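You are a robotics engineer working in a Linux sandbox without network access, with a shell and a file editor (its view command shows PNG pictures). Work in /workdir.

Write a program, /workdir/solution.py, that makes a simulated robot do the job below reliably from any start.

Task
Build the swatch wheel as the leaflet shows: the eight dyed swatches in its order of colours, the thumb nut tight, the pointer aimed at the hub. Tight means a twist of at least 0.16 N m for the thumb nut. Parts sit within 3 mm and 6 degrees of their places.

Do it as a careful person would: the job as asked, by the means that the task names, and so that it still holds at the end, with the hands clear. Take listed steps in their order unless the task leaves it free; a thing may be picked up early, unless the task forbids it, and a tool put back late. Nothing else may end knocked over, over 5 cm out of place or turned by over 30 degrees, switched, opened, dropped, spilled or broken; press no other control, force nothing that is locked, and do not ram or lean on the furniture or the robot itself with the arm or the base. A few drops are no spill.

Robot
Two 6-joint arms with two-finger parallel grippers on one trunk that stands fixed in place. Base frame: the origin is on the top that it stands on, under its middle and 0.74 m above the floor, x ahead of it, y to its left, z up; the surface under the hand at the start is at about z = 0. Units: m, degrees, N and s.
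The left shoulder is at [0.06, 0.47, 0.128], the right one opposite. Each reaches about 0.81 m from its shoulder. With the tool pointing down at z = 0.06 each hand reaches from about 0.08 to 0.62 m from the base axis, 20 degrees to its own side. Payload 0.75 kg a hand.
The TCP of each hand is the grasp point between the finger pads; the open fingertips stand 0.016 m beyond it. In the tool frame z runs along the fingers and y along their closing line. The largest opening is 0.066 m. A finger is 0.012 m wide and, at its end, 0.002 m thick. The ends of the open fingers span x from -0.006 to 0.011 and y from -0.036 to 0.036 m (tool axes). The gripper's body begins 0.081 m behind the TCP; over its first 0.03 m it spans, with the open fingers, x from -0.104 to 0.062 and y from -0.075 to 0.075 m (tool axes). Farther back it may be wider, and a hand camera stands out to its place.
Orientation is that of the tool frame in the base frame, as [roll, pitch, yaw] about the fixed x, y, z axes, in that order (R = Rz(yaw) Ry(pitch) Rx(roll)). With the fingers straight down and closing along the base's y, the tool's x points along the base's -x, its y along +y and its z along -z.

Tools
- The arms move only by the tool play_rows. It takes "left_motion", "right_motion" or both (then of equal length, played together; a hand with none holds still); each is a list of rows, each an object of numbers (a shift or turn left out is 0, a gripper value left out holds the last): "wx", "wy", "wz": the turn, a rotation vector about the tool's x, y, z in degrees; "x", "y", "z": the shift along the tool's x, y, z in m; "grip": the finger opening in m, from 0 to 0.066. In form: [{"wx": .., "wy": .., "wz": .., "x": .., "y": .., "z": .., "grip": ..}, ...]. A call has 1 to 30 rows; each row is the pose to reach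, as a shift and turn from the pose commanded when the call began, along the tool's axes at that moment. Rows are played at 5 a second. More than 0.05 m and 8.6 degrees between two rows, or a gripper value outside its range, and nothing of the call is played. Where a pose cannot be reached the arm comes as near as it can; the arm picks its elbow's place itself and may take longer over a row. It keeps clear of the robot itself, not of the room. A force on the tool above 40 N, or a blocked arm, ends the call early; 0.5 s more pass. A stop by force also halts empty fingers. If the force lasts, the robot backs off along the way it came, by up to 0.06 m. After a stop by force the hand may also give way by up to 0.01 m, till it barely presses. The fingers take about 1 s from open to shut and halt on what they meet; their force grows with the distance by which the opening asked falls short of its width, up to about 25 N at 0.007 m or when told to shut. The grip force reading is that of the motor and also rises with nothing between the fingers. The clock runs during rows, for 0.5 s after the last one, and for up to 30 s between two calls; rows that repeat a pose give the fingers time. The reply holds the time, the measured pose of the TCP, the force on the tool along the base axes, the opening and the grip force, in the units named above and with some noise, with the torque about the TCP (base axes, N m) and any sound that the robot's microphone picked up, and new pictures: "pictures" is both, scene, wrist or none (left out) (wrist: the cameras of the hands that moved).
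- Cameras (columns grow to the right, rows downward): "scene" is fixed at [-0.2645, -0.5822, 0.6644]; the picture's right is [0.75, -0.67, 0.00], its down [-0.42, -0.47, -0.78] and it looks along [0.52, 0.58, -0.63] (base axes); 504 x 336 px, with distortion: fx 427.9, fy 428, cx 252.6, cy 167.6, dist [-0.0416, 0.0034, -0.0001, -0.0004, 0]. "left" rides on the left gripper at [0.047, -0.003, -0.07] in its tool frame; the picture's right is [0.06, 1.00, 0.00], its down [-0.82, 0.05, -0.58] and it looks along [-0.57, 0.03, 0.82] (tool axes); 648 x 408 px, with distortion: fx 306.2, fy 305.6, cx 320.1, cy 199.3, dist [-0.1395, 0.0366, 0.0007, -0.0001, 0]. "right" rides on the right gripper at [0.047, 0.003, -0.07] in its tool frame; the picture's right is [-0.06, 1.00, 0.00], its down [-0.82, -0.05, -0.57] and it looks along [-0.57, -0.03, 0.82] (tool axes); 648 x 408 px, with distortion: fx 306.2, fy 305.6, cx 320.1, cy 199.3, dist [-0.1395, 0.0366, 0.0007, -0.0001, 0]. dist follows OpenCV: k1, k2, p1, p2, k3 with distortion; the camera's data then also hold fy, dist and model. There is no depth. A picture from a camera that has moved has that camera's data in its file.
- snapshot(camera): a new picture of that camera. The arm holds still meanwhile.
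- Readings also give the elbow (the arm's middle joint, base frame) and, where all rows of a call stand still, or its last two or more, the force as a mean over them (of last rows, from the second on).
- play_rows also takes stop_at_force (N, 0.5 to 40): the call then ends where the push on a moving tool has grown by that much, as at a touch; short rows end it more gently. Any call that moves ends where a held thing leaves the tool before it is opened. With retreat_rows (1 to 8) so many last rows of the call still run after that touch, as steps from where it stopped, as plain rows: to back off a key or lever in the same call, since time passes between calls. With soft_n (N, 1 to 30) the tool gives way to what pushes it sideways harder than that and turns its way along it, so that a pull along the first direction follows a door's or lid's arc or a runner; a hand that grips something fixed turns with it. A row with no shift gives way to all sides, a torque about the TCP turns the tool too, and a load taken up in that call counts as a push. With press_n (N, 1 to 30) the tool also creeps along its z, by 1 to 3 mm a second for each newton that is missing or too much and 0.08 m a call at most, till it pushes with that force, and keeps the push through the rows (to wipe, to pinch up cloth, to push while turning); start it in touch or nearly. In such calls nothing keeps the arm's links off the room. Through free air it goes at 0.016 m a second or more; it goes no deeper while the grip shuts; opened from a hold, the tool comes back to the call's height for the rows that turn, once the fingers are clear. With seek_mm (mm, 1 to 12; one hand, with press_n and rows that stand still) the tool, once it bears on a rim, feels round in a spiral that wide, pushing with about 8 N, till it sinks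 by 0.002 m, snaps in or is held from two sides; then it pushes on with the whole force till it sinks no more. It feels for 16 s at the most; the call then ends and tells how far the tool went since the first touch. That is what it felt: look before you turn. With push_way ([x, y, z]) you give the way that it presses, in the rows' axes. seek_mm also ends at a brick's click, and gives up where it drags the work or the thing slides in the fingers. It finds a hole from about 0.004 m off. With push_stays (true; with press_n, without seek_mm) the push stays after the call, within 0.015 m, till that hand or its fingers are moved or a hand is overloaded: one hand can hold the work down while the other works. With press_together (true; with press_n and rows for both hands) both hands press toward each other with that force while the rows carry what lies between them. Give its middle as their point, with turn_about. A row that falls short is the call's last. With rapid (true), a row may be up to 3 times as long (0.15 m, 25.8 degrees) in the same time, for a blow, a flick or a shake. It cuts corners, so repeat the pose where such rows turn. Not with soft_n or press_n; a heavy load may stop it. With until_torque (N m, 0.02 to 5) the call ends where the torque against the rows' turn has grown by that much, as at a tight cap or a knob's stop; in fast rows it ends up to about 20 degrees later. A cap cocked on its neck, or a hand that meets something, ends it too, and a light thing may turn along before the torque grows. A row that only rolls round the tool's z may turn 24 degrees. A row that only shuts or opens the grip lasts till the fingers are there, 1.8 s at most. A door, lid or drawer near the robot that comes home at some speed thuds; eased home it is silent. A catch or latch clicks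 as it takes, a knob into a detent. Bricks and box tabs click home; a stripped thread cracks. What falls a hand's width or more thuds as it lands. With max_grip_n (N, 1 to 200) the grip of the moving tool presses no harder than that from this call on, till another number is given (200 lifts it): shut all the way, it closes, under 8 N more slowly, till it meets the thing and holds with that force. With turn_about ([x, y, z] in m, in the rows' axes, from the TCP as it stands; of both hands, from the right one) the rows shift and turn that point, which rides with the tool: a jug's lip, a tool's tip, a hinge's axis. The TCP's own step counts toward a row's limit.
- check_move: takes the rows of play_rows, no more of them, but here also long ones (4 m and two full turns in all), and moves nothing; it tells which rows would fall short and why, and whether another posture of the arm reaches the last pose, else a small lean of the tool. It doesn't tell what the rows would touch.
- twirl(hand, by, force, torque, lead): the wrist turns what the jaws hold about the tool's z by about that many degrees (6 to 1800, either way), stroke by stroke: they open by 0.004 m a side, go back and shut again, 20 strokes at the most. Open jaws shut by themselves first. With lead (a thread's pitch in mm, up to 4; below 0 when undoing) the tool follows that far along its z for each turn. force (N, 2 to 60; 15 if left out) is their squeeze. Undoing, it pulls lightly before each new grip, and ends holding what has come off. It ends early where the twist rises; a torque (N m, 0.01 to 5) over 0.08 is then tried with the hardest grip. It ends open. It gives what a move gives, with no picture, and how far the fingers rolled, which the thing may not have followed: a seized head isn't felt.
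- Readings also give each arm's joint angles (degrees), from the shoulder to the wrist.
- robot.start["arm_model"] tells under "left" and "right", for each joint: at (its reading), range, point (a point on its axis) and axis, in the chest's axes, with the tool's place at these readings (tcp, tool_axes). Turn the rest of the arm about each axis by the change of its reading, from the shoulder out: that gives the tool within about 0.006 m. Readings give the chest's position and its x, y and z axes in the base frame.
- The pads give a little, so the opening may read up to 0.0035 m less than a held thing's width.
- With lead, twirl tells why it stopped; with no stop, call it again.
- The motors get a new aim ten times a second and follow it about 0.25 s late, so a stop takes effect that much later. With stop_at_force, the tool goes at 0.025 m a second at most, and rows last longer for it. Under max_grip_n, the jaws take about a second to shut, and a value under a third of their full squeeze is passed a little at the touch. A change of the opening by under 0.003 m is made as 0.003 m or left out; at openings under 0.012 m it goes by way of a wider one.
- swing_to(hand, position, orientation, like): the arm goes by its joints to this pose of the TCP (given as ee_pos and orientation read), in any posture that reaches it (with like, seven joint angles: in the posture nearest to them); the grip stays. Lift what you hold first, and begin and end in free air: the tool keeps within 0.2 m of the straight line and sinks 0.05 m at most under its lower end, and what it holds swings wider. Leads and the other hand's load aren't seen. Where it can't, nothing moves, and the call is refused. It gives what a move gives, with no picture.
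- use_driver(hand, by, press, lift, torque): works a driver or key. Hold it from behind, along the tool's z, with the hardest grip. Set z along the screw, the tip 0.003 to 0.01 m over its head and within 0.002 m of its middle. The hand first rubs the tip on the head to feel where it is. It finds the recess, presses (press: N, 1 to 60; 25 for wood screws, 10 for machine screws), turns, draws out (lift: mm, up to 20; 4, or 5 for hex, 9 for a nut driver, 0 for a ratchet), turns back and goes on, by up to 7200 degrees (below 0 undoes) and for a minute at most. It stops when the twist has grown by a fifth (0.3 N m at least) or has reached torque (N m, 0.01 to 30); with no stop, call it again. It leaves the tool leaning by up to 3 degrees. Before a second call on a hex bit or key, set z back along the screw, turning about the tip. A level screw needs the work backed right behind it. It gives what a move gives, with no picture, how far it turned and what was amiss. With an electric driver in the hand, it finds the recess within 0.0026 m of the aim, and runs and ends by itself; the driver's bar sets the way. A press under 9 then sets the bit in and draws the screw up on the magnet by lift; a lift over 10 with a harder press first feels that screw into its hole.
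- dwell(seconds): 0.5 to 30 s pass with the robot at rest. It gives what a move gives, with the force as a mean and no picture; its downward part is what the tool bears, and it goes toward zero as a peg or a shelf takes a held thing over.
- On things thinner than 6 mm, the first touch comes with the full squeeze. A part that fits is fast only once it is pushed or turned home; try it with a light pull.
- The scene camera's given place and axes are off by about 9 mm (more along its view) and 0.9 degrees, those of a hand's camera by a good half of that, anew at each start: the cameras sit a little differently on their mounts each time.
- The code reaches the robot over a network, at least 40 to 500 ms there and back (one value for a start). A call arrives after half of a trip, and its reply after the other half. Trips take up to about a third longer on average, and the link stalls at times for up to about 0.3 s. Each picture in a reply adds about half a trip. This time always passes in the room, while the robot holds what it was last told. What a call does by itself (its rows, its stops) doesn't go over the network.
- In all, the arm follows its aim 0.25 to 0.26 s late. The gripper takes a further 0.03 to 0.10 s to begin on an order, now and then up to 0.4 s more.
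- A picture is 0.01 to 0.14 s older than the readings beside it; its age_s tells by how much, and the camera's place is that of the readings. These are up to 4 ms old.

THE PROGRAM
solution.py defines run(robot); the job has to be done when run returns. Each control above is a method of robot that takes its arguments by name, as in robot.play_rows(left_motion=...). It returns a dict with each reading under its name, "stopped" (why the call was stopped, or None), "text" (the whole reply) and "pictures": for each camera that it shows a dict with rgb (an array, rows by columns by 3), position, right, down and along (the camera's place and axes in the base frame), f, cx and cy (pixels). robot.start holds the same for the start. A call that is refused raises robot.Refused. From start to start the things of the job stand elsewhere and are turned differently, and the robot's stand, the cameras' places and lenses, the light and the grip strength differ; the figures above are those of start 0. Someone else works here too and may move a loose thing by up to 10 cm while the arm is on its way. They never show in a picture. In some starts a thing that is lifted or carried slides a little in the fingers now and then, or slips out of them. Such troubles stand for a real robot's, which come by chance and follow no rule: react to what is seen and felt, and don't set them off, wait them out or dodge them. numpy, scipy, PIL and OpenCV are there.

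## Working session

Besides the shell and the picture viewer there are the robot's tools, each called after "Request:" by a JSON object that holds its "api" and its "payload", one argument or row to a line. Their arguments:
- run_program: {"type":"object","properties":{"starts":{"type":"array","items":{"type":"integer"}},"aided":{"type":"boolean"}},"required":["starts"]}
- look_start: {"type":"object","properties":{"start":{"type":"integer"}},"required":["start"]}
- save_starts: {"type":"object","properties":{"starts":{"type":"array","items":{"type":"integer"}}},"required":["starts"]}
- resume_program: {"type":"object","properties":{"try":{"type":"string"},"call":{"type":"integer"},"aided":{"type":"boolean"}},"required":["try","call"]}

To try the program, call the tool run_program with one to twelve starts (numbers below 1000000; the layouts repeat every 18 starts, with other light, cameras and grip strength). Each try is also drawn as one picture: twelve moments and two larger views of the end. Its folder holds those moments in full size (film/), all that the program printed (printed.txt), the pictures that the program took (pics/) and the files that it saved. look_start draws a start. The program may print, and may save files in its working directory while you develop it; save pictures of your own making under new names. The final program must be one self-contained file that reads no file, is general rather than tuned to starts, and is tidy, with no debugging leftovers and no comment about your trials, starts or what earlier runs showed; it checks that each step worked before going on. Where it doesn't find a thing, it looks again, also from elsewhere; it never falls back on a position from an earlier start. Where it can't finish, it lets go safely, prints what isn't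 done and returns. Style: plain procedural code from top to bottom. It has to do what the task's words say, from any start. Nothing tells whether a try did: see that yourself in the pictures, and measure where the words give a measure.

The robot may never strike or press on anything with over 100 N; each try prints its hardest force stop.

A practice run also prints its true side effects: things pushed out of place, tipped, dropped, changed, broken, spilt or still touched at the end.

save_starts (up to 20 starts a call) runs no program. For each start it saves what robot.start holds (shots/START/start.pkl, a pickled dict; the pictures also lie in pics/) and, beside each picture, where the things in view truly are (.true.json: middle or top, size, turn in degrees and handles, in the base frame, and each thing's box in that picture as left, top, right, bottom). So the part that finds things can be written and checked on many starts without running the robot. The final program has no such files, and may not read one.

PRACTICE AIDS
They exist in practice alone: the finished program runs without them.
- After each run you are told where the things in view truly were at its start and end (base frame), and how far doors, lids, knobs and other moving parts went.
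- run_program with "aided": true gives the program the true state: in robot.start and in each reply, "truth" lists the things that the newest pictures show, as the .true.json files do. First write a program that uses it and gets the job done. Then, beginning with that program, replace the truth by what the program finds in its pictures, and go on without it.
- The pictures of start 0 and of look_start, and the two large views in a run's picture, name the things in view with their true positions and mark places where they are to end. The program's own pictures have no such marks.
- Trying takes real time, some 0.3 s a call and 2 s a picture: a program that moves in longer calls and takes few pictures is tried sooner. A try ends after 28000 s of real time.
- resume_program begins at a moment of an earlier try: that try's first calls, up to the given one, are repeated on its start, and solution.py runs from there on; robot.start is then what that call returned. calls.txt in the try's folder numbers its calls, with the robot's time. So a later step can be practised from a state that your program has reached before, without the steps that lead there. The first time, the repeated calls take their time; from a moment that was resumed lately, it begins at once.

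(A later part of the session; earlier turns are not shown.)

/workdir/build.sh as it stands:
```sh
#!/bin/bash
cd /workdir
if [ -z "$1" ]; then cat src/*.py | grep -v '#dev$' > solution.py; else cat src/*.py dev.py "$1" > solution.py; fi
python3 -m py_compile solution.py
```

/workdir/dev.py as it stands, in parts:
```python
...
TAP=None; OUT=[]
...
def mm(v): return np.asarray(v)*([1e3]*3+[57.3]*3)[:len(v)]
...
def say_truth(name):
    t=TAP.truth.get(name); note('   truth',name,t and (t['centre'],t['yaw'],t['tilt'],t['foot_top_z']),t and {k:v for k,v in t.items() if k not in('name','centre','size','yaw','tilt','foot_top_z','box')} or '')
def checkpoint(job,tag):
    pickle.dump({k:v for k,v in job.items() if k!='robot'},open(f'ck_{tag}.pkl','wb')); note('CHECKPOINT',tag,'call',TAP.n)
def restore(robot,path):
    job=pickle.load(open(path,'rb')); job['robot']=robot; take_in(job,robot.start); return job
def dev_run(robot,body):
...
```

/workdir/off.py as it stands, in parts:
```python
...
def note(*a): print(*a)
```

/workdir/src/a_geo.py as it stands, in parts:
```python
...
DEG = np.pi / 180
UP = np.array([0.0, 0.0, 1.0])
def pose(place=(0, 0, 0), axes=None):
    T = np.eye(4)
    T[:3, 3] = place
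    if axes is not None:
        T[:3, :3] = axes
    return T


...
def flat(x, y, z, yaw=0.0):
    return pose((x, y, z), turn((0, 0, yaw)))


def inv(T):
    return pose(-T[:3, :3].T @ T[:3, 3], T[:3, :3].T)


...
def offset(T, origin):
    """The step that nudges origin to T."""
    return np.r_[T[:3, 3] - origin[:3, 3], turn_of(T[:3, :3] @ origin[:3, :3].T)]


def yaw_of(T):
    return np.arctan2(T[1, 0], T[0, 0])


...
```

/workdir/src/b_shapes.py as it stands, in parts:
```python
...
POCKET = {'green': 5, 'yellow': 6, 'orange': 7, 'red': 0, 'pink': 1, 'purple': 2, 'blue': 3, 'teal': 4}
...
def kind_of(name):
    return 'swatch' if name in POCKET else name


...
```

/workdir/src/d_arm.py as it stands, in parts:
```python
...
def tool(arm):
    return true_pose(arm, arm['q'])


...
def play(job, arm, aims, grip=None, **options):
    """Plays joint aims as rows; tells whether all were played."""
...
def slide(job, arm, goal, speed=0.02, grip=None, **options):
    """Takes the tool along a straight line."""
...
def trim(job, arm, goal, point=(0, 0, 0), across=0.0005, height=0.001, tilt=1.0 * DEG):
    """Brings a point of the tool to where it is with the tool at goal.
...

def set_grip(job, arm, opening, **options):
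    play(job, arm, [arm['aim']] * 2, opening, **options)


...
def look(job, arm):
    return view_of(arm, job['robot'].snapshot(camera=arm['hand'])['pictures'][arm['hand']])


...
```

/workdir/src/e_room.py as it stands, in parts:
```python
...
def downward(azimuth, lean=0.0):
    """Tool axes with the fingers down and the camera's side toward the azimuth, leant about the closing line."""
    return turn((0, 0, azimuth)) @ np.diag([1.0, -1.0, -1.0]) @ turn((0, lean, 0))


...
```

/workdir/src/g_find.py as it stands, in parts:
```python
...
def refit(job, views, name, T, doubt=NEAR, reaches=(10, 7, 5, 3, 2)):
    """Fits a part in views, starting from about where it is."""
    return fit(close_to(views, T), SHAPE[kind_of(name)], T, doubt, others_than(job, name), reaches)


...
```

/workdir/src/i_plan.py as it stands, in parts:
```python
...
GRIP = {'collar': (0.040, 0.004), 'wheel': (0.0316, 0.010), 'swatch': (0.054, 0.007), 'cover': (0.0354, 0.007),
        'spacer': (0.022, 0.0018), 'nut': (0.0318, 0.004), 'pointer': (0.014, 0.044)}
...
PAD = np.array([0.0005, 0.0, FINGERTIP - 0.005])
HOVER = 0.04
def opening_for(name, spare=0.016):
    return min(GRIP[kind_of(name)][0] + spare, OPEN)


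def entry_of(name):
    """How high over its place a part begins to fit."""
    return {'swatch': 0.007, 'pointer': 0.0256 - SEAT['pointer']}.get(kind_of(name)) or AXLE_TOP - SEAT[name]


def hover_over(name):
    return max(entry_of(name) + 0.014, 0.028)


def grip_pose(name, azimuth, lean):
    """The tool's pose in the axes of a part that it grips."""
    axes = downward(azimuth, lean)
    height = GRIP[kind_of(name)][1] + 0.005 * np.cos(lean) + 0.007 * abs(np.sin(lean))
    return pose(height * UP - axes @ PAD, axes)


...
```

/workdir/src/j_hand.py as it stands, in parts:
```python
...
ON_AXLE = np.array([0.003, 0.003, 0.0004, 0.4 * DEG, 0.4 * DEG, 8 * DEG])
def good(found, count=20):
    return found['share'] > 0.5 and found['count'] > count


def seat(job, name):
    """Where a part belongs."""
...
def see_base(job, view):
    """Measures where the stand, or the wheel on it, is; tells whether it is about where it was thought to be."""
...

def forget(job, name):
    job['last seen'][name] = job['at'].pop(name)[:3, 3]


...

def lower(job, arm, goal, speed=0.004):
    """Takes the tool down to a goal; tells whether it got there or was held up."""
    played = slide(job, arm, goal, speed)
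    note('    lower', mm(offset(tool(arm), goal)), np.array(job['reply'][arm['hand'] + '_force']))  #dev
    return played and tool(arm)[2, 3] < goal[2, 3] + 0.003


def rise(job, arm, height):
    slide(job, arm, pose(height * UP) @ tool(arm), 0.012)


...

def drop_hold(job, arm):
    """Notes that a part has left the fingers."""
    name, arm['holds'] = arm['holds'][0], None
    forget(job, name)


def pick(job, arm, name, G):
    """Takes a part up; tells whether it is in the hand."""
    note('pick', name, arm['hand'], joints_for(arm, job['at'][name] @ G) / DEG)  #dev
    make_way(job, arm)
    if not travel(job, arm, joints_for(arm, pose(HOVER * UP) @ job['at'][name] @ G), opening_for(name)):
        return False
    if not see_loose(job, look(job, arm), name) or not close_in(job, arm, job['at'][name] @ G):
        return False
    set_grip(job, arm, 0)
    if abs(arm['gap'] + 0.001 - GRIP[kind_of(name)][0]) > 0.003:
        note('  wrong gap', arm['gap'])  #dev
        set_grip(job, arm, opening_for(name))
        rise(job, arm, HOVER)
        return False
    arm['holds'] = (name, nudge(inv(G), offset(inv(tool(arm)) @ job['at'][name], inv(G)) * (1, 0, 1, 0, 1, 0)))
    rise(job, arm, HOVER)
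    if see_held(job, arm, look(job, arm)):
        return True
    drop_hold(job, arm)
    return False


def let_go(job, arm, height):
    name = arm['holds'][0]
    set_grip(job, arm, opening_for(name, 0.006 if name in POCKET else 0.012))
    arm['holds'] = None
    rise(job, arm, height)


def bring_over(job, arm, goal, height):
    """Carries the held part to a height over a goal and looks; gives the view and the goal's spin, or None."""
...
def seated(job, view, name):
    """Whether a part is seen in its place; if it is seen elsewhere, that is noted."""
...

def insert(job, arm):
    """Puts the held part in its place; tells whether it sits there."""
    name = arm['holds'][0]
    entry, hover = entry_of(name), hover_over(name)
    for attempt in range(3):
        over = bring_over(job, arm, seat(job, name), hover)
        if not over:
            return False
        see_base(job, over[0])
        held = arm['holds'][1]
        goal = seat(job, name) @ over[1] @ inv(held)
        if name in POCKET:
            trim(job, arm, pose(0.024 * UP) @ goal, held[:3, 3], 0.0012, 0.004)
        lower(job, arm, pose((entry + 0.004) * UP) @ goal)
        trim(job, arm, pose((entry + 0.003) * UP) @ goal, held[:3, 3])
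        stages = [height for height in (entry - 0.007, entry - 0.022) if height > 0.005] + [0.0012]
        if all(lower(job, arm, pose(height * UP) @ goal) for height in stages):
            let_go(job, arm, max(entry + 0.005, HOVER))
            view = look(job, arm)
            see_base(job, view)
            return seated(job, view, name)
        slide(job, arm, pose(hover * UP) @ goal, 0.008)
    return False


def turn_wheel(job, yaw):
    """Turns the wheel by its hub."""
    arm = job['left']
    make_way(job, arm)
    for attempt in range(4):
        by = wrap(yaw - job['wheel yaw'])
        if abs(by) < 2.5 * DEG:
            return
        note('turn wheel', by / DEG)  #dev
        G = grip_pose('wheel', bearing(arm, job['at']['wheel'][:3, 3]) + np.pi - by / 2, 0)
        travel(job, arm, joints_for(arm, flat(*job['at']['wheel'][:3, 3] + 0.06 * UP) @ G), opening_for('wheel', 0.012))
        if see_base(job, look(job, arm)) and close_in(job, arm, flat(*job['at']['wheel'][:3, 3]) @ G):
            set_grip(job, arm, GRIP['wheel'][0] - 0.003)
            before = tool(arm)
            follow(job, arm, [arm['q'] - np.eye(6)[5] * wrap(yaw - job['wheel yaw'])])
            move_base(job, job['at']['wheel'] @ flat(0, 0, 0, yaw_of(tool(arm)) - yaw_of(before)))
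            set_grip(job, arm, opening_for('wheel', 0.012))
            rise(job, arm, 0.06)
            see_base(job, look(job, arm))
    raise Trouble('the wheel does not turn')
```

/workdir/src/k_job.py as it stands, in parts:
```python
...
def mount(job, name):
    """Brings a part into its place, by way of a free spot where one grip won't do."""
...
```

View /workdir/tmp/pv.png

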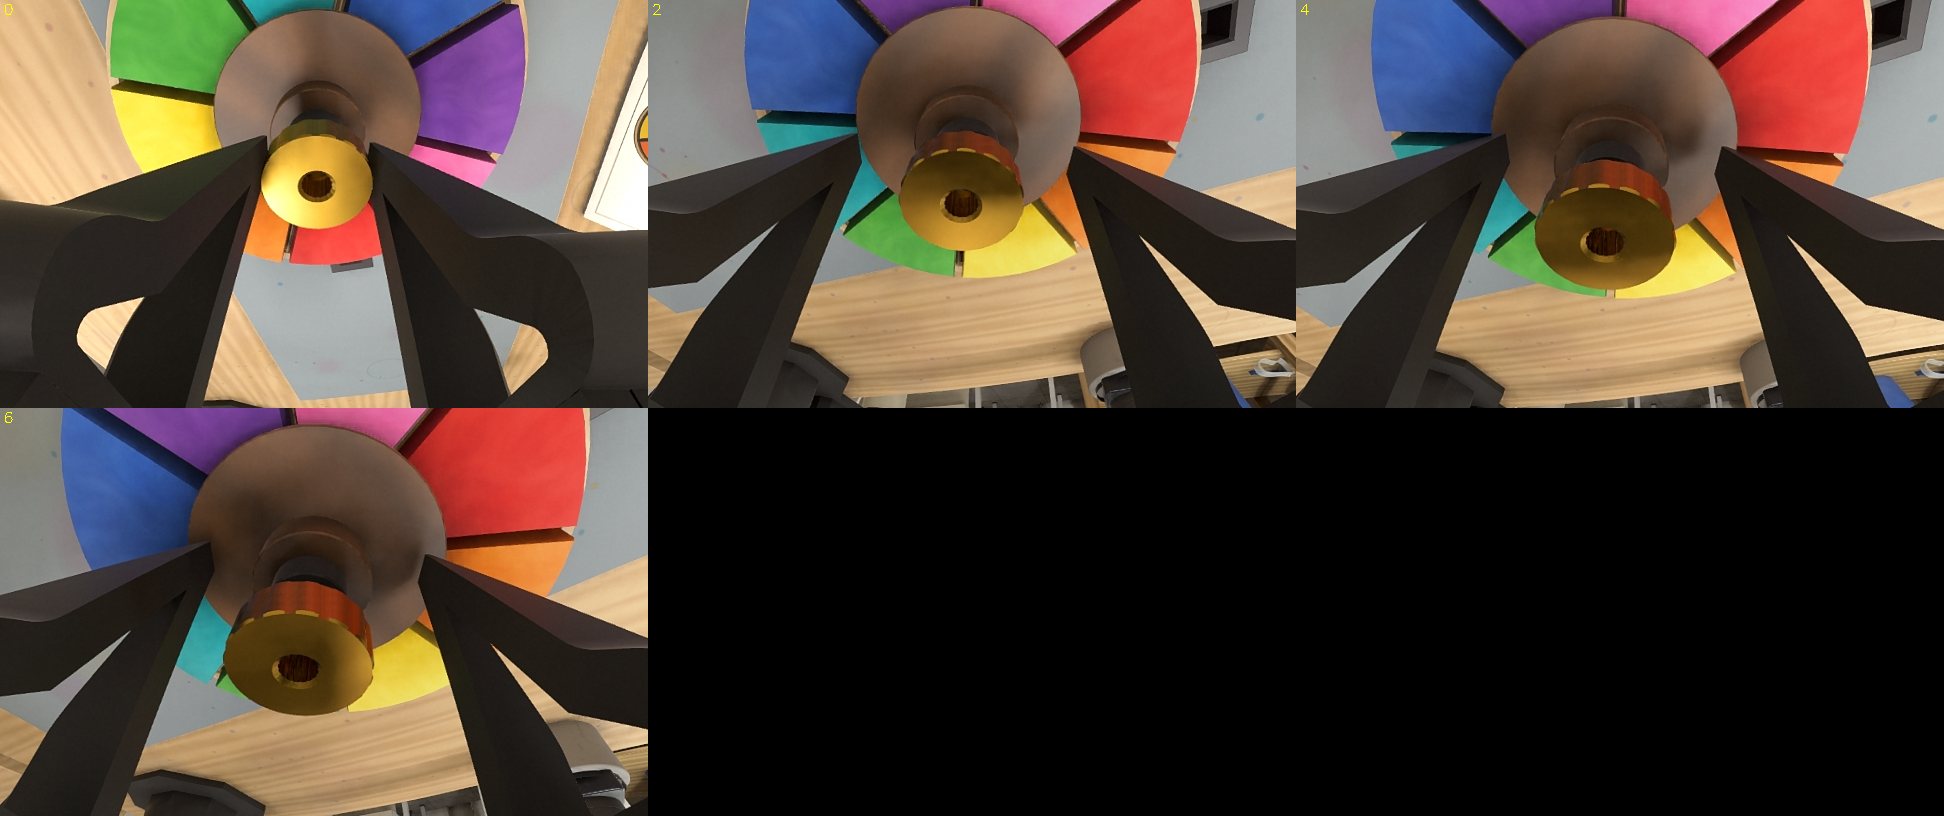

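```bash
cd /workdir
cat > x6.py <<'E'
def roll(job,arm,by,step=23*DEG,**o):
    n=int(np.ceil(abs(by)/step)); return play(job,arm,[arm['aim']+np.eye(6)[5]*by*min(i+1,n)/n for i in range(n+1)],**o)
def body(robot):
    job=restore(robot,'/workdir/runs/014_start0/ck_onnut.pkl'); arm=job['left']; goal=seat(job,'nut')@inv(arm['holds'][1]); arm['holds']=None
    def say(t): note(t,mm(offset(tool(arm),goal)),'q6',arm['q'][5]/DEG,'lag',(arm['aim'][5]-arm['q'][5])/DEG,'gap',arm['gap']*1e3,job['reply']['left_grip_force'],job['reply']['left_force'],job['reply']['left_ft_torque'])
    h=0.0075
    for i in range(8):
        before=arm['q'][5]; roll(job,arm,160*DEG-arm['q'][5]); say('turned'); h=max(h-(arm['q'][5]-before)/2/np.pi*.00125,0)
        set_grip(job,arm,0.042); roll(job,arm,-320*DEG); look(job,arm); say_truth('nut'); say_truth('stand')
        G=flat(*job['at']['stand'][:2,3],goal[2,3]+h)@pose(axes=downward(yaw_of(tool(arm)))); trim(job,arm,G,PAD*(0,0,1),0.0007,0.0012)
        checkpoint(job,f's{i}')
        set_grip(job,arm,0,max_grip_n=5); say('gripped')
def run(robot): dev_run(robot,body)
E
./build.sh x6.py
```

```text
(no output)
```

Request:
{"api": "resume_program", "payload": {
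  "try": "014_start0",
  "call": 459,
  "aided": true
}}

```text
start 0: the program ran to its end; ended at 1000 s after 60 calls; force stops 0; side effects: none; picture: runs/016_start0/film.png
truly, at the start (base frame, m): wheel stand middle [0.335, 0.038, 0.057], turned -90.0 degrees; bearing collar middle [0.256, 0.263, 0.019], turned 47.0 degrees; ribbed wheel middle [0.356, 0.432, 0.021], turned -107.0 degrees; red swatch middle [0.347, -0.213, 0.018], turned 167.0 degrees; orange swatch middle [0.206, -0.095, 0.016], turned -160.0 degrees; yellow swatch middle [0.45, -0.22, 0.018], turned -15.0 degrees; green swatch middle [0.205, -0.322, 0.016], turned -25.0 degrees; teal swatch middle [0.355, -0.125, 0.018], turned 175.0 degrees; blue swatch middle [0.487, -0.111, 0.018], turned 7.0 degrees; purple swatch middle [0.26, -0.22, 0.018], turned 165.0 degrees; pink swatch middle [0.383, -0.326, 0.018], turned 26.0 degrees; hub cover middle [0.353, 0.227, 0.018], turned -76.0 degrees; hub spacer middle [0.479, -0.031, 0.014], turned -114.0 degrees; pointer post middle [0.489, -0.34, 0.043], turned -38.0 degrees; thumb nut middle [0.454, 0.04, 0.018], turned 5.0 degrees; swatch board middle [0.365, 0.06, 0.005], turned -90.0 degrees
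truly, at the end (base frame, m): wheel stand middle [0.343, -0.009, 0.057], turned -96.0 degrees; ribbed wheel middle [0.347, 0.023, 0.057], turned 82.0 degrees; red swatch middle [0.339, -0.039, 0.06], turned -97.0 degrees; orange swatch middle [0.297, -0.016, 0.06], turned -143.0 degrees; yellow swatch middle [0.284, 0.031, 0.06], turned 172.0 degrees; green swatch middle [0.309, 0.073, 0.06], turned 127.0 degrees; teal swatch middle [0.355, 0.086, 0.06], turned 82.0 degrees; blue swatch middle [0.398, 0.062, 0.06], turned 37.0 degrees; purple swatch middle [0.41, 0.014, 0.06], turned -7.0 degrees; pink swatch middle [0.386, -0.027, 0.06], turned -54.0 degrees; hub cover middle [0.347, 0.023, 0.079], turned -55.0 degrees; hub spacer middle [0.347, 0.023, 0.093], turned 86.0 degrees; pointer post middle [0.489, -0.34, 0.043], turned -38.0 degrees; thumb nut middle [0.347, 0.023, 0.107], turned 166.0 degrees; swatch board middle [0.365, 0.06, 0.005], turned -90.0 degrees; swatch leaflet middle [0.639, 0.13, 0.133], turned -90.0 degrees
```

```bash
cd /workdir && cat runs/016_start0/notes.txt | cut -c1-220
```

```text
[1 885s] turned [-0.6   0.02  7.18  0.31 -0.53 68.98] q6 159.60 lag 0.39 gap 31.10 25.00 [-1.4, 1.3, 3.5] [-0.16, 0.02, 0.09]
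[4 890s]    truth nut ([0.335, 0.07, 0.114], -10.0, 0, [0.105, 0.122]) 
[4 890s]    truth stand ([0.335, 0.038, 0.057], -90.0, 0, [0.009, 0.106]) 
[8 896s]     trim 4 [ 0.35  0.04  0.18 -0.06 -0.77 -0.02]
[8 896s] CHECKPOINT s0 call 8
[9 898s] gripped [-0.6  -0.08  7.39  0.07 -1.08 28.27] q6 -159.84 lag 0.05 gap 31.50 3.40 [2.4, -4.1, 0.1] [0.03, 0.09, -0.01]
[10 901s] turned [ 0.49 -0.08  7.78 -0.46 -0.6  68.97] q6 159.68 lag 0.37 gap 30.80 5.30 [2.7, -6.0, -0.4] [0.0, 0.06, 0.09]
[13 907s]    truth nut ([0.335, 0.07, 0.113], 41.0, 0, [0.104, 0.121]) 
[13 907s]    truth stand ([0.335, 0.038, 0.057], -90.0, 0, [0.009, 0.106]) 
[15 910s]     trim 2 [-0.61  0.48 -0.31  0.06 -0.42 -0.07]
[15 910s] CHECKPOINT s1 call 15
[16 912s] gripped [-1.    1.24  5.49  0.57 -0.68 28.37] q6 -159.78 lag 0.02 gap 31.90 4.70 [-3.2, 5.8, 0.3] [-0.09, -0.02, -0.03]
[17 915s] turned [-1.29  0.65  4.29  0.59 -0.66 68.98] q6 159.51 lag 0.52 gap 31.90 5.50 [-1.5, 1.5, 0.8] [-0.12, 0.03, 0.09]
[20 921s]    truth nut ([0.335, 0.07, 0.112], 83.0, 0, [0.103, 0.12]) 
[20 921s]    truth stand ([0.335, 0.038, 0.057], -90.0, 0, [0.009, 0.106]) 
[22 924s]     trim 2 [-0.07  0.21 -1.    0.11 -0.61  0.05]
[22 924s] CHECKPOINT s2 call 22
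[23 926s] gripped [-0.79 -0.46  4.    0.37 -1.08 27.97] q6 -159.64 lag 0.03 gap 30.90 7.20 [1.9, -3.3, 3.0] [0.09, 0.04, 0.01]
[24 929s] turned [-0.2  -0.35  3.3   0.09 -0.84 68.67] q6 159.76 lag 0.28 gap 30.70 6.10 [0.5, -0.1, 0.0] [-0.02, -0.02, 0.08]
[27 934s]    truth nut ([0.335, 0.07, 0.11], 129.0, 0, [0.102, 0.119]) 
[27 934s]    truth stand ([0.335, 0.038, 0.057], -90.0, 0, [0.009, 0.106]) 
[29 938s]     trim 2 [ 0.24  0.43 -0.48  0.23 -0.69 -0.02]
[29 938s] CHECKPOINT s3 call 29
[30 940s] gripped [-0.69 -0.14  3.    0.27 -1.08 28.27] q6 -159.89 lag 0.05 gap 31.60 7.30 [3.4, -3.8, 1.4] [-0.02, 0.11, -0.01]
[31 943s] turned [-0.49  0.16  2.3   0.13 -0.94 68.77] q6 159.61 lag 0.44 gap 31.60 6.90 [1.4, -3.3, 0.0] [0.07, -0.04, 0.06]
[34 949s]    truth nut ([0.335, 0.07, 0.109], 170.0, 0, [0.101, 0.118]) 
[34 949s]    truth stand ([0.335, 0.038, 0.057], -90.0, 0, [0.009, 0.106]) 
[36 952s]     trim 2 [ 0.48 -0.15 -0.66  0.28 -0.88 -0.03]
[36 952s] CHECKPOINT s4 call 36
[37 954s] gripped [-0.69 -0.34  1.61  0.57 -1.28 27.87] q6 -159.67 lag 0.10 gap 31.50 7.00 [-0.7, 2.2, 1.8] [0.13, -0.01, 0.04]
[38 957s] turned [ 0.21 -0.32  0.21  0.21 -1.14 68.56] q6 159.73 lag 0.37 gap 30.80 4.60 [-1.9, 0.4, -0.1] [-0.02, 0.0, 0.07]
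[41 963s]    truth nut ([0.335, 0.07, 0.108], -140.0, 0, [0.1, 0.117]) 
[41 963s]    truth stand ([0.335, 0.038, 0.057], -90.0, 0, [0.009, 0.106]) 
[44 967s]     trim 3 [ 0.28 -0.67  0.51 -0.45 -0.44  0.03]
[44 967s] CHECKPOINT s5 call 44
[45 969s] gripped [-0.41 -0.65  3.88 -0.33 -0.97 27.66] q6 -159.11 lag 0.01 gap 31.90 4.40 [3.1, -4.1, 0.6] [-0.05, 0.14, -0.02]
[46 973s] turned [ 0.19 -0.14  3.78 -0.44 -0.36 69.46] q6 159.28 lag 0.73 gap 31.90 4.30 [0.5, -2.4, 0.2] [-0.07, 0.04, 0.1]
[49 978s]    truth nut ([0.335, 0.07, 0.107], -96.0, 0, [0.099, 0.116]) 
[49 978s]    truth stand ([0.335, 0.038, 0.057], -90.0, 0, [0.009, 0.106]) 
[51 981s]     trim 2 [-0.56 -0.01  0.01 -0.21 -0.18  0.06]
[51 981s] CHECKPOINT s6 call 51
[52 983s] gripped [-0.7   0.19  0.19  0.27 -0.78 28.36] q6 -159.80 lag 0.06 gap 31.20 2.70 [0.1, 0.3, 2.6] [0.0, 0.06, -0.01]
[53 987s]   TEXT play_rows stopped in row 15 (left hand): the held thing left the tool; the commanded pose is now the measured one stopped in row 15 (left hand): the held thing left the tool; the commanded pose is now th
[53 987s] turned [ 2.99 -1.41  0.59 -0.49 -0.5  68.95] q6 159.90 lag 0.00 gap 21.80 3.60 [1.5, -3.0, 0.1] [-0.15, -0.08, 0.09]
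[56 993s]    truth nut ([0.347, 0.023, 0.107], 166.0, 0, [0.098, 0.115]) 
[56 993s]    truth stand ([0.343, -0.009, 0.057], -96.0, 0, [0.009, 0.106]) 
[59 997s]     trim 3 [ 0.46 -0.6   0.88 -0.09 -0.26  0.06]
[59 997s] CHECKPOINT s7 call 59
[60 1000s] gripped [-0.4   0.39  0.98  0.56 -0.37 28.77] q6 -160.01 lag -0.00 gap 0.00 19.50 [0.0, 0.7, -1.1] [0.04, 0.0, -0.02]
[60 1000s] real 219.84 cpu 0.66
```

```bash
cd /workdir && cat > x6.py <<'E'
def roll(job,arm,by,step=23*DEG,**o):
    n=int(np.ceil(abs(by)/step)); return play(job,arm,[arm['aim']+np.eye(6)[5]*by*min(i+1,n)/n for i in range(n+1)],**o)
def body(robot):
    job=restore(robot,'/workdir/runs/016_start0/ck_s6.pkl'); arm=job['left']; goal=tool(arm)
    def say(t): note(t,mm(offset(tool(arm),goal)),'q6',arm['q'][5]/DEG,'lag',(arm['aim'][5]-arm['q'][5])/DEG,'gap',arm['gap']*1e3,job['reply']['left_grip_force'],job['reply']['left_force'],job['reply']['left_ft_torque'])
    set_grip(job,arm,0,max_grip_n=200); say('gripped')
    for i in range(22):
        roll(job,arm,(15 if i<3 else 5)*DEG); say('turned')
        if i%3==0 and i>4: look(job,arm); note([TAP.truth[n]['yaw'] for n in('nut','stand','wheel','spacer','cover')],TAP.truth['nut']['centre'])
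def run(robot): dev_run(robot,body)
E
./build.sh x6.py
```

```text
(no output)
```

Request:
{"api": "resume_program", "payload": {
  "try": "016_start0",
  "call": 510,
  "aided": true
}}

```text
start 0: the program ran to its end; ended at 1012 s after 29 calls; force stops 0; side effects: sw nut is still touched; picture: runs/017_start0/film.png
truly, at the start (base frame, m): wheel stand middle [0.335, 0.038, 0.057], turned -90.0 degrees; bearing collar middle [0.256, 0.263, 0.019], turned 47.0 degrees; ribbed wheel middle [0.356, 0.432, 0.021], turned -107.0 degrees; red swatch middle [0.347, -0.213, 0.018], turned 167.0 degrees; orange swatch middle [0.206, -0.095, 0.016], turned -160.0 degrees; yellow swatch middle [0.45, -0.22, 0.018], turned -15.0 degrees; green swatch middle [0.205, -0.322, 0.016], turned -25.0 degrees; teal swatch middle [0.355, -0.125, 0.018], turned 175.0 degrees; blue swatch middle [0.487, -0.111, 0.018], turned 7.0 degrees; purple swatch middle [0.26, -0.22, 0.018], turned 165.0 degrees; pink swatch middle [0.383, -0.326, 0.018], turned 26.0 degrees; hub cover middle [0.353, 0.227, 0.018], turned -76.0 degrees; hub spacer middle [0.479, -0.031, 0.014], turned -114.0 degrees; pointer post middle [0.489, -0.34, 0.043], turned -38.0 degrees; thumb nut middle [0.454, 0.04, 0.018], turned 5.0 degrees; swatch board middle [0.365, 0.06, 0.005], turned -90.0 degrees
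truly, at the end (base frame, m): wheel stand middle [0.339, 0.035, 0.057], turned -94.0 degrees; ribbed wheel middle [0.342, 0.068, 0.057], turned 86.0 degrees; red swatch middle [0.337, 0.005, 0.06], turned -94.0 degrees; orange swatch middle [0.294, 0.026, 0.06], turned -140.0 degrees; yellow swatch middle [0.278, 0.072, 0.06], turned 176.0 degrees; green swatch middle [0.301, 0.115, 0.06], turned 131.0 degrees; teal swatch middle [0.346, 0.131, 0.06], turned 85.0 degrees; blue swatch middle [0.39, 0.109, 0.06], turned 40.0 degrees; purple swatch middle [0.405, 0.062, 0.06], turned -4.0 degrees; pink swatch middle [0.383, 0.02, 0.06], turned -50.0 degrees; hub cover middle [0.342, 0.067, 0.079], turned -52.0 degrees; hub spacer middle [0.341, 0.067, 0.093], turned 90.0 degrees; pointer post middle [0.489, -0.34, 0.043], turned -38.0 degrees; thumb nut middle [0.342, 0.067, 0.107], turned 169.0 degrees; swatch board middle [0.365, 0.06, 0.005], turned -90.0 degrees; swatch leaflet middle [0.639, 0.13, 0.133], turned -90.0 degrees
```

```bash
cd /workdir && cat runs/017_start0/notes.txt | cut -c1-220
```

```text
[1 982s] gripped [ 0.   -0.2  -0.19  0.05 -0.19 -0.1 ] q6 -159.74 lag 0.00 gap 30.40 25.00 [2.3, -2.0, 4.2] [0.02, 0.14, -0.02]
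[2 984s] turned [ -0.1   -0.2   -0.19   0.14  -0.19 -14.9 ] q6 -144.94 lag 0.20 gap 30.40 24.90 [-0.9, 1.3, 1.2] [-0.08, 0.07, 0.06]
[3 985s] turned [ -0.09  -0.2   -0.29   0.27  -0.26 -29.8 ] q6 -130.08 lag 0.34 gap 30.40 24.60 [-1.2, 0.8, 1.1] [-0.06, 0.04, 0.11]
[4 986s] turned [ -0.19  -0.1   -0.29   0.34  -0.23 -44.8 ] q6 -115.07 lag 0.33 gap 30.40 25.10 [-3.0, 2.9, 0.4] [-0.07, 0.05, 0.1]
[5 987s] turned [ -0.2   -0.1   -0.29   0.35  -0.25 -49.8 ] q6 -110.06 lag 0.33 gap 30.40 25.10 [-1.9, 2.9, 1.2] [-0.03, 0.08, 0.07]
[6 988s] turned [ -0.19  -0.1   -0.29   0.37  -0.17 -54.7 ] q6 -105.14 lag 0.40 gap 30.40 24.80 [-3.4, 3.6, -0.9] [-0.07, 0.01, 0.07]
[7 990s] turned [ -0.19  -0.1   -0.39   0.46  -0.22 -59.4 ] q6 -100.49 lag 0.75 gap 30.40 24.70 [-3.6, 4.6, 0.6] [-0.11, 0.06, 0.11]
[8 991s] turned [ -0.19  -0.    -0.39   0.47  -0.13 -64.59] q6 -95.26 lag 0.52 gap 30.40 25.10 [-3.9, 4.2, -0.1] [-0.05, 0.0, 0.11]
[9 991s] [-160.0, -90.0, 89.0, 93.0, -49.0] [0.335, 0.07, 0.107]
[10 992s] turned [ -0.19  -0.    -0.39   0.48  -0.05 -69.59] q6 -90.24 lag 0.51 gap 30.40 24.90 [-1.4, 1.7, 2.5] [-0.03, 0.05, 0.14]
[11 994s] turned [  0.01   0.1   -0.39   0.55  -0.11 -74.29] q6 -85.56 lag 0.82 gap 30.40 25.10 [-1.5, 1.6, 1.0] [-0.05, 0.04, 0.25]
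[12 995s] turned [  0.21   0.2   -0.48   0.61  -0.18 -79.1 ] q6 -80.77 lag 1.03 gap 30.30 24.70 [-2.2, 0.5, 0.9] [0.02, 0.03, 0.29]
[13 995s] [-172.0, -90.0, 89.0, 93.0, -49.0] [0.335, 0.07, 0.107]
[14 996s] turned [  0.41   0.2   -0.38   0.71  -0.15 -84.1 ] q6 -75.79 lag 1.05 gap 30.30 24.50 [-2.9, 2.6, -0.6] [-0.03, 0.0, 0.29]
[15 998s] turned [  0.91   0.3   -0.48   0.75  -0.23 -88.9 ] q6 -70.95 lag 1.21 gap 30.30 25.10 [-2.2, 2.8, -0.2] [-0.1, -0.05, 0.33]
[16 999s] turned [  0.91   0.2   -0.48   0.74  -0.15 -94.1 ] q6 -65.74 lag 1.00 gap 30.30 25.00 [-3.9, 4.9, -0.8] [-0.11, -0.06, 0.32]
[17 999s] [175.0, -90.0, 89.0, 93.0, -49.0] [0.335, 0.07, 0.107]
[18 1001s] turned [  0.91   0.1   -0.48   0.73  -0.08 -98.8 ] q6 -61.03 lag 1.29 gap 30.30 25.00 [-3.4, 2.3, -0.8] [-0.1, -0.06, 0.48]
[19 1002s] turned [  -0.59   -0.2    -0.49    0.62    0.07 -103.89] q6 -56.04 lag 1.30 gap 30.80 25.50 [-2.5, 1.7, 6.7] [-0.01, 0.0, 0.48]
[20 1003s] turned [  -1.68    0.3    -0.49    0.6     0.32 -109.09] q6 -50.90 lag 1.16 gap 30.90 25.10 [-1.5, -0.1, 4.9] [-0.04, -0.03, 0.42]
[21 1003s] [172.0, -90.0, 89.0, 93.0, -49.0] [0.336, 0.07, 0.107]
[22 1005s] turned [  -2.98    0.6    -0.69    0.58    0.76 -114.69] q6 -45.41 lag 0.67 gap 30.60 24.80 [-3.0, 4.1, 5.1] [-0.04, -0.01, 0.26]
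[23 1006s] turned [  -3.08    0.9    -0.69    0.5     0.77 -119.49] q6 -40.58 lag 0.84 gap 30.20 25.10 [-3.1, 3.5, 6.2] [0.14, -0.05, 0.29]
[24 1007s] turned [  -2.88    1.2    -0.69    0.5     0.87 -124.39] q6 -35.66 lag 0.92 gap 30.00 25.00 [-3.4, 3.6, 5.8] [0.14, -0.04, 0.38]
[25 1007s] [171.0, -92.0, 87.0, 91.0, -50.0] [0.338, 0.069, 0.107]
[26 1009s] turned [  -2.78    1.6    -0.69    0.4     0.9  -129.39] q6 -30.60 lag 0.86 gap 29.30 24.90 [-3.4, 2.5, 3.2] [0.05, 0.12, 0.3]
[27 1010s] turned [  -1.99    2.21   -0.68    0.3     0.93 -134.09] q6 -25.76 lag 1.02 gap 28.70 24.50 [-3.9, 3.2, 5.5] [0.17, -0.01, 0.4]
[28 1012s] turned [  -1.68    3.11   -0.86    0.5     1.22 -139.89] q6 -20.01 lag 0.27 gap 27.40 25.00 [-6.2, 7.8, 4.2] [-0.01, -0.16, 0.17]
[29 1012s] [169.0, -94.0, 86.0, 90.0, -52.0] [0.341, 0.067, 0.107]
[29 1012s] real 86.64 cpu 0.31
```

```bash
cd /workdir
python3 - <<'E'
p='src/d_arm.py'; s=open(p).read()
s=s.replace('''def set_grip(job, arm, opening, **options):
    play(job, arm, [arm['aim']] * 2, opening, **options)
''','''def set_grip(job, arm, opening):
    play(job, arm, [arm['aim']] * 2, opening)


def roll_to(job, arm, angle, step, **options):
    """Turns the last joint alone, by at most step a row; gives the torque against it (N m) at the end."""
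    by = angle - arm['q'][5]
    count = 1 + int(abs(by) / step)
    play(job, arm, [arm['aim'] + np.eye(6)[5] * by * min(row / count, 1) for row in range(1, count + 2)], **options)
    return -np.sign(by) * np.dot(job['reply'][arm['hand'] + '_ft_torque'], tool(arm)[:3, 2])
''')
open(p,'w').write(s)

p='src/j_hand.py'; s=open(p).read()
a=s.index("def insert"); b=s.index("def turn_wheel")
s=s[:a]+'''def line_up(job, arm):
    """Brings the held part to just over where it begins to fit; gives the tool's pose at its seat, or None."""
    name = arm['holds'][0]
    over = bring_over(job, arm, seat(job, name), hover_over(name))
    if not over:
        return None
    see_base(job, over[0])
    if name == 'pointer':
        see_socket(job, over[0])
    held = arm['holds'][1]
    goal = seat(job, name) @ over[1] @ inv(held)
    if name in POCKET:
        trim(job, arm, pose(0.024 * UP) @ goal, held[:3, 3], 0.0012, 0.004)
    lower(job, arm, pose((entry_of(name) + 0.005) * UP) @ goal)
    trim(job, arm, pose((entry_of(name) + 0.004) * UP) @ goal, held[:3, 3], height=0.0015)
    return goal


def insert(job, arm):
    """Puts the held part in its place; tells whether it sits there."""
    name = arm['holds'][0]
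    entry = entry_of(name)
    for attempt in range(3):
        goal = line_up(job, arm)
        if goal is None:
            return False
        if name == 'nut':
            lower(job, arm, pose((entry - 0.002) * UP) @ goal, 0.002)
            return screw_down(job, arm)
        stages = [height for height in (entry - 0.007, entry - 0.022) if height > 0.005] + [0.0012]
        if all(lower(job, arm, pose(height * UP) @ goal) for height in stages):
            let_go(job, arm, max(entry + 0.005, HOVER))
            view = look(job, arm)
            see_base(job, view)
            return seated(job, view, name)
        slide(job, arm, pose(hover_over(name) * UP) @ goal, 0.008)
    return False


def stroke(job, arm, idle):
    """Turns the gripped nut as far as the wrist goes; tells whether it has become tight.

    Fingers that slip round the nut would push the stand away, so it goes by small steps once the twist rises.
    """
    twists, gap = [0], arm['gap']
    while arm['q'][5] < STROKE and arm['gap'] > gap - 0.0015 and sum(twist > 0.1 for twist in twists) < 9:
        if twists[-1] < 0.1:
            roll_to(job, arm, STROKE, 8 * DEG, until_torque=0.08)
        twists.append(roll_to(job, arm, arm['q'][5] + 4 * DEG, 4 * DEG) - idle)
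        note('    twist', arm['q'][5] / DEG, twists[-1], idle, arm['gap'] * 1e3)  #dev
        if sum(twist > TIGHT + 0.08 for twist in twists) > 1 or sum(twist > TIGHT + 0.02 for twist in twists) > 5:
            return True
    return False


def screw_down(job, arm):
    """Screws the nut down from a grip on it; tells whether it is tight in its place."""
    arm['holds'], idle = None, [roll_to(job, arm, -STROKE, 22 * DEG)]
    for count in range(14):
        before = arm['q'][5]
        tight = stroke(job, arm, np.median(idle))
        set_grip(job, arm, opening_for('nut', 0.01))
        if tight:
            break
        height = max(job['at']['nut'][2, 3] - PITCH * (arm['q'][5] - before) / (2 * np.pi), seat(job, 'nut')[2, 3])
        idle.append(roll_to(job, arm, -STROKE, 22 * DEG))
        see_base(job, look(job, arm))
        job['at']['nut'] = flat(*seat(job, 'nut')[:2, 3], height)
        trim(job, arm, job['at']['nut'] @ grip_pose('nut', yaw_of(tool(arm)), 0), PAD, 0.0007, 0.0012)
        set_grip(job, arm, 0)
        if not grips_well(arm, 'nut'):
            set_grip(job, arm, opening_for('nut', 0.01))
            break
    rise(job, arm, HOVER)
    view = look(job, arm)
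    see_base(job, view)
    return seated(job, view, 'nut') and tight


'''+s[b:]
s=s.replace("""    if abs(arm['gap'] + 0.001 - GRIP[kind_of(name)][0]) > 0.003:
""","""    if not grips_well(arm, name):
""")
s=s.replace('''def drop_hold''','''def grips_well(arm, name):
    return abs(arm['gap'] + 0.001 - GRIP[kind_of(name)][0]) < 0.003


def drop_hold''')
s=s.replace('''def forget''','''def see_socket(job, view):
    """Measures how the stand is turned under the wheel; tells whether its socket is seen."""
    found = refit(job, [view], 'stand', job['at']['stand'], ON_AXLE, (14, 10, 7, 5, 3, 2))
    note('  socket', found['share'], found['count'], mm(offset(found['pose'], job['at']['stand'])))  #dev
    if good(found):
        job['at']['stand'] = found['pose']
    return good(found)


def forget''')
s=s.replace('''def lower(job''','''TIGHT, PITCH, STROKE = 0.16, 0.00125, 156 * DEG


def lower(job''')
open(p,'w').write(s)
E
cat > x5.py <<'E'
def body(robot):
    job=restore(robot,'/workdir/runs/013_start0/ck_spacer.pkl')
    mount(job,'nut'); mount(job,'pointer')
def run(robot): dev_run(robot,body)
E
./build.sh x5.py
```

```text
(no output)
```

Request:
{"api": "resume_program", "payload": {
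  "try": "013_start0",
  "call": 438,
  "aided": true
}}

```text
start 0: the program ran to its end; ended at 1114 s after 119 calls; force stops 0; side effects: sw pointer is still touched; picture: runs/018_start0/film.png
truly, at the start (base frame, m): wheel stand middle [0.335, 0.038, 0.057], turned -90.0 degrees; bearing collar middle [0.256, 0.263, 0.019], turned 47.0 degrees; ribbed wheel middle [0.356, 0.432, 0.021], turned -107.0 degrees; red swatch middle [0.347, -0.213, 0.018], turned 167.0 degrees; orange swatch middle [0.206, -0.095, 0.016], turned -160.0 degrees; yellow swatch middle [0.45, -0.22, 0.018], turned -15.0 degrees; green swatch middle [0.205, -0.322, 0.016], turned -25.0 degrees; teal swatch middle [0.355, -0.125, 0.018], turned 175.0 degrees; blue swatch middle [0.487, -0.111, 0.018], turned 7.0 degrees; purple swatch middle [0.26, -0.22, 0.018], turned 165.0 degrees; pink swatch middle [0.383, -0.326, 0.018], turned 26.0 degrees; hub cover middle [0.353, 0.227, 0.018], turned -76.0 degrees; hub spacer middle [0.479, -0.031, 0.014], turned -114.0 degrees; pointer post middle [0.489, -0.34, 0.043], turned -38.0 degrees; thumb nut middle [0.454, 0.04, 0.018], turned 5.0 degrees; swatch board middle [0.365, 0.06, 0.005], turned -90.0 degrees
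truly, at the end (base frame, m): wheel stand middle [0.331, 0.044, 0.057], turned -87.0 degrees; ribbed wheel middle [0.33, 0.076, 0.057], turned 91.0 degrees; red swatch middle [0.331, 0.013, 0.06], turned -88.0 degrees; orange swatch middle [0.286, 0.03, 0.06], turned -134.0 degrees; yellow swatch middle [0.266, 0.073, 0.06], turned -179.0 degrees; green swatch middle [0.284, 0.119, 0.06], turned 136.0 degrees; teal swatch middle [0.328, 0.139, 0.06], turned 91.0 degrees; blue swatch middle [0.373, 0.122, 0.06], turned 46.0 degrees; purple swatch middle [0.393, 0.077, 0.06], turned 2.0 degrees; pink swatch middle [0.375, 0.032, 0.06], turned -44.0 degrees; hub cover middle [0.33, 0.075, 0.079], turned -46.0 degrees; hub spacer middle [0.329, 0.075, 0.093], turned 95.0 degrees; pointer post middle [0.335, -0.026, 0.079], turned -87.0 degrees; thumb nut middle [0.329, 0.075, 0.107], turned -7.0 degrees; swatch board middle [0.365, 0.06, 0.005], turned -90.0 degrees; swatch leaflet middle [0.639, 0.13, 0.133], turned -90.0 degrees
EXC <run_path>.Trouble: stuck with it
```

```bash
cd /workdir && cat runs/018_start0/notes.txt | cut -c1-220
```

```text
[0 852s] pick nut left [-47.22  55.94  37.    -1.01  86.79 151.31]
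[2 856s]   loose nut 0.8695652 92 [ 0.25 -0.26  0.21 -0.04  0.04  2.78]
[3 858s]     lower [ 0.88  0.47 -2.45 -0.09 -0.11 -0.07] [ 2.1 -3.   1.4]
[3 858s]     trim 0 [ 0.9   0.45 -2.45 -0.09 -0.11 -0.07]
[4 860s]     lower [ 0.77  0.61 -1.24 -0.12 -0.21 -0.01] [ 3.9 -1.9  1.9]
[4 860s]     trim 0 [ 0.81  0.59 -0.74 -0.12 -0.21 -0.01]
[7 863s]   held nut 0.77 0.96428573 84 [-0.51  0.13  0.35 -0.09 -0.46 -0.  ] gap 30.70
[7 863s] put nut 0.28 [ -54.79   26.54   73.05   -1.7    79.75 -115.84]
[10 873s]   held nut 0.77 0.9535621 84 [-0.07  0.04  0.08 -0.06  0.08 -0.  ] gap 30.70
[10 873s]   base 0.8389669 396 [-0.32 -0.17 -0.13  0.41 -0.3   0.26]
[11 875s]     lower [ 0.77  0.47 -2.42  0.26  0.22  0.07] [ 2.8 -5.  -0.3]
[14 879s]     trim 3 [ 0.61  0.31 -1.13  0.13  0.18  0.07]
[15 881s]     lower [-0.03  0.2   1.57 -0.02 -0.08 -0.03] [ 2.9 -3.7  7.6]
[17 886s]   TEXT play_rows stopped in row 9 (left hand): the torque grew by the amount asked; the commanded pose is now the measured one stopped in row 9 (left hand): the torque grew by the amount asked; the commanded po
[18 888s]     twist -89.99 -0.00 0.11 29.30
[21 900s]     twist 159.79 -0.05 0.11 29.30
[24 906s]   base 0.71841204 374 [-4.89  3.99  0.1  -0.17  0.31  2.38]
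[28 912s]     trim 4 [ 0.16 -0.93 -0.93 -0.21 -0.41 -0.  ]
[32 928s]     twist 159.29 -0.02 0.09 30.40
[35 933s]   base 0.7512689 390 [-0.76  1.07 -0.03 -0.02  0.11  0.16]
[35 933s]     trim 0 [-0.12 -0.21  0.38  0.1  -0.05 -0.  ]
[39 950s]     twist 158.87 0.03 0.06 31.10
[42 956s]   base 0.7758846 404 [-0.11  0.07  0.06  0.03 -0.01 -0.03]
[46 961s]     trim 4 [ 0.4  -0.87 -0.94  0.27 -0.23 -0.04]
[50 976s]     twist 159.46 0.04 0.06 30.30
[53 982s]   base 0.7721508 384 [ 0.07 -0.02  0.01 -0.03  0.   -0.  ]
[53 982s]     trim 0 [ 0.44 -0.46  0.63  0.2  -0.15 -0.  ]
[57 998s]     twist 159.66 0.00 0.06 31.20
[60 1004s]   base 0.74991244 382 [ 0.    0.04  0.   -0.03  0.02  0.03]
[62 1006s]     trim 2 [-0.28  0.68 -0.24  0.56 -0.18  0.08]
[66 1022s]     twist 159.56 0.06 0.05 30.30
[69 1027s]   base 0.7315544 362 [-0.02  0.11 -0.1  -0.01 -0.02  0.01]
[69 1027s]     trim 0 [-0.65 -0.39 -0.01  0.42 -0.23 -0.  ]
[71 1037s]   TEXT play_rows stopped in row 24 (left hand): the torque grew by the amount asked; the commanded pose is now the measured one stopped in row 24 (left hand): the torque grew by the amount asked; the commanded
[72 1038s]     twist 31.00 0.21 0.06 31.20
[73 1039s]     twist 35.23 0.31 0.06 31.20
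[74 1040s]     twist 38.98 0.20 0.06 31.10
[75 1042s]     twist 43.32 0.09 0.06 30.60
[76 1043s]   TEXT play_rows stopped in row 3 (left hand): the torque grew by the amount asked; the commanded pose is now the measured one stopped in row 3 (left hand): the torque grew by the amount asked; the commanded p
[77 1044s]     twist 55.82 0.26 0.06 30.30
[80 1048s]   base 0.8667895 446 [ 0.2   0.26 -0.08 -0.17 -0.27 -0.25]
[80 1048s]   seated? nut 0.9677419 0.9714866 93 [-0.88 -0.18 -0.27  0.04  1.05 90.  ] [-0.68  0.05 -0.02 -0.01  0.03 90.83]
[80 1048s]    truth nut ([0.329, 0.075, 0.107], -7.0, 0, [0.098, 0.115]) 
[80 1048s] CHECKPOINT nut call 80
[80 1048s] pick pointer right [  15.75   24.62   86.13   -1.11   70.39 -125.65]
[85 1064s]   loose pointer 0.9879518 83 [-0.29 -0.35 -0.36 -0.01 -0.13 -0.27]
[86 1066s]     lower [ 1.1   1.07  1.66 -0.   -0.12  0.02] [ 1.  -0.2  1.9]
[86 1066s]     trim 0 [ 1.12  1.07  1.66 -0.   -0.12  0.02]
[87 1068s]     lower [ 0.78  0.65  0.76 -0.08 -0.21  0.08] [1.5 0.8 1.5]
[88 1069s]     trim 1 [ 0.05  0.32 -0.26 -0.19  0.14  0.08]
[91 1072s]   held pointer 0.81 1.0 92 [-0.08  0.03 -0.03 -0.09 -1.29  0.26] gap 12.90
[91 1072s] put pointer 0.25 [ 58.11  34.87  68.28  -1.59  78.75 -30.78]
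[93 1077s]   held pointer 0.78 0.95573366 91 [ 0.48  0.08 -0.17 -0.04 -0.24 -0.05] gap 12.90
[93 1077s]   base 0.7532121 217 [-0.68 -0.35  0.98  0.02  0.05  0.24]
[93 1077s]   socket 0.8752455 56 [-0.68  0.6   0.06 -0.26 -0.03  3.16]
[94 1079s]     lower [ 1.08  2.51 -0.01 -0.1  -0.28  0.18] [-5.3 -6.4 -1.4]
[100 1087s]     trim 6 [-0.12  0.58  1.19 -0.63  0.51 -0.04]
[101 1089s]     lower [ 1.5   0.8   5.11  0.1  -0.27  0.05] [3.3 3.9 5.2]
[102 1090s] put pointer 0.28 [ 57.79  35.76  66.64  -1.81  79.64 -34.18]
[104 1092s]   held pointer 0.78 0.94961685 91 [ 0.04  0.01 -0.09 -0.01 -0.08 -0.07] gap 12.90
[104 1092s]   base 0.72875816 244 [ 0.12 -0.09  0.03 -0.18 -0.01  0.08]
[104 1092s]   socket 0.833282 61 [-0.78  0.58 -0.08  0.12 -0.02 -0.09]
[105 1094s]     lower [ 2.07  2.35  4.52  0.27 -0.14 -0.15] [2.2 3.8 1.3]
[107 1097s]     trim 2 [ 0.44 -0.22 -1.11 -0.85  0.52 -0.08]
[108 1098s]     lower [ 0.58  0.23  3.73  0.27 -0.15 -0.09] [1.5 1.8 2. ]
[109 1100s] put pointer 0.29 [ 57.82  35.83  66.71  -1.86  79.55 -33.96]
[111 1102s]   held pointer 0.78 0.94981074 91 [-0.   -0.03 -0.07  0.03 -0.01  0.02] gap 12.90
[111 1102s]   base 0.73871225 243 [ 0.07  0.17 -0.16  0.16  0.01 -0.08]
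[111 1102s]   socket 0.76712847 57 [-0.89  0.51 -0.05  0.06 -0.02  0.07]
[112 1104s]     lower [ 0.76  0.22 -0.77 -0.23  0.1  -0.06] [0.2 1.1 1.6]
[117 1110s]     trim 5 [ 0.45  0.58  0.64 -0.34  0.4  -0.06]
[118 1112s]     lower [ 1.16  0.91  5.84 -0.03 -0.09 -0.17] [3.8 5.4 7. ]
[119 1114s] Traceback (most recent call last):
  File "solution.py", line 1640, in dev_run
    try: body(TAP)
         ~~~~^^^^^
  File "solution.py", line 1647, in body
    mount(job,'nut'); mount(job,'pointer')
                      ~~~~~^^^^^^^^^^^^^^^
  File "solution.py", line 1600, in mount
    raise Trouble('stuck with it')
<run_path>.Trouble: stuck with it

[119 1114s] real 459.93 cpu 2.98
```

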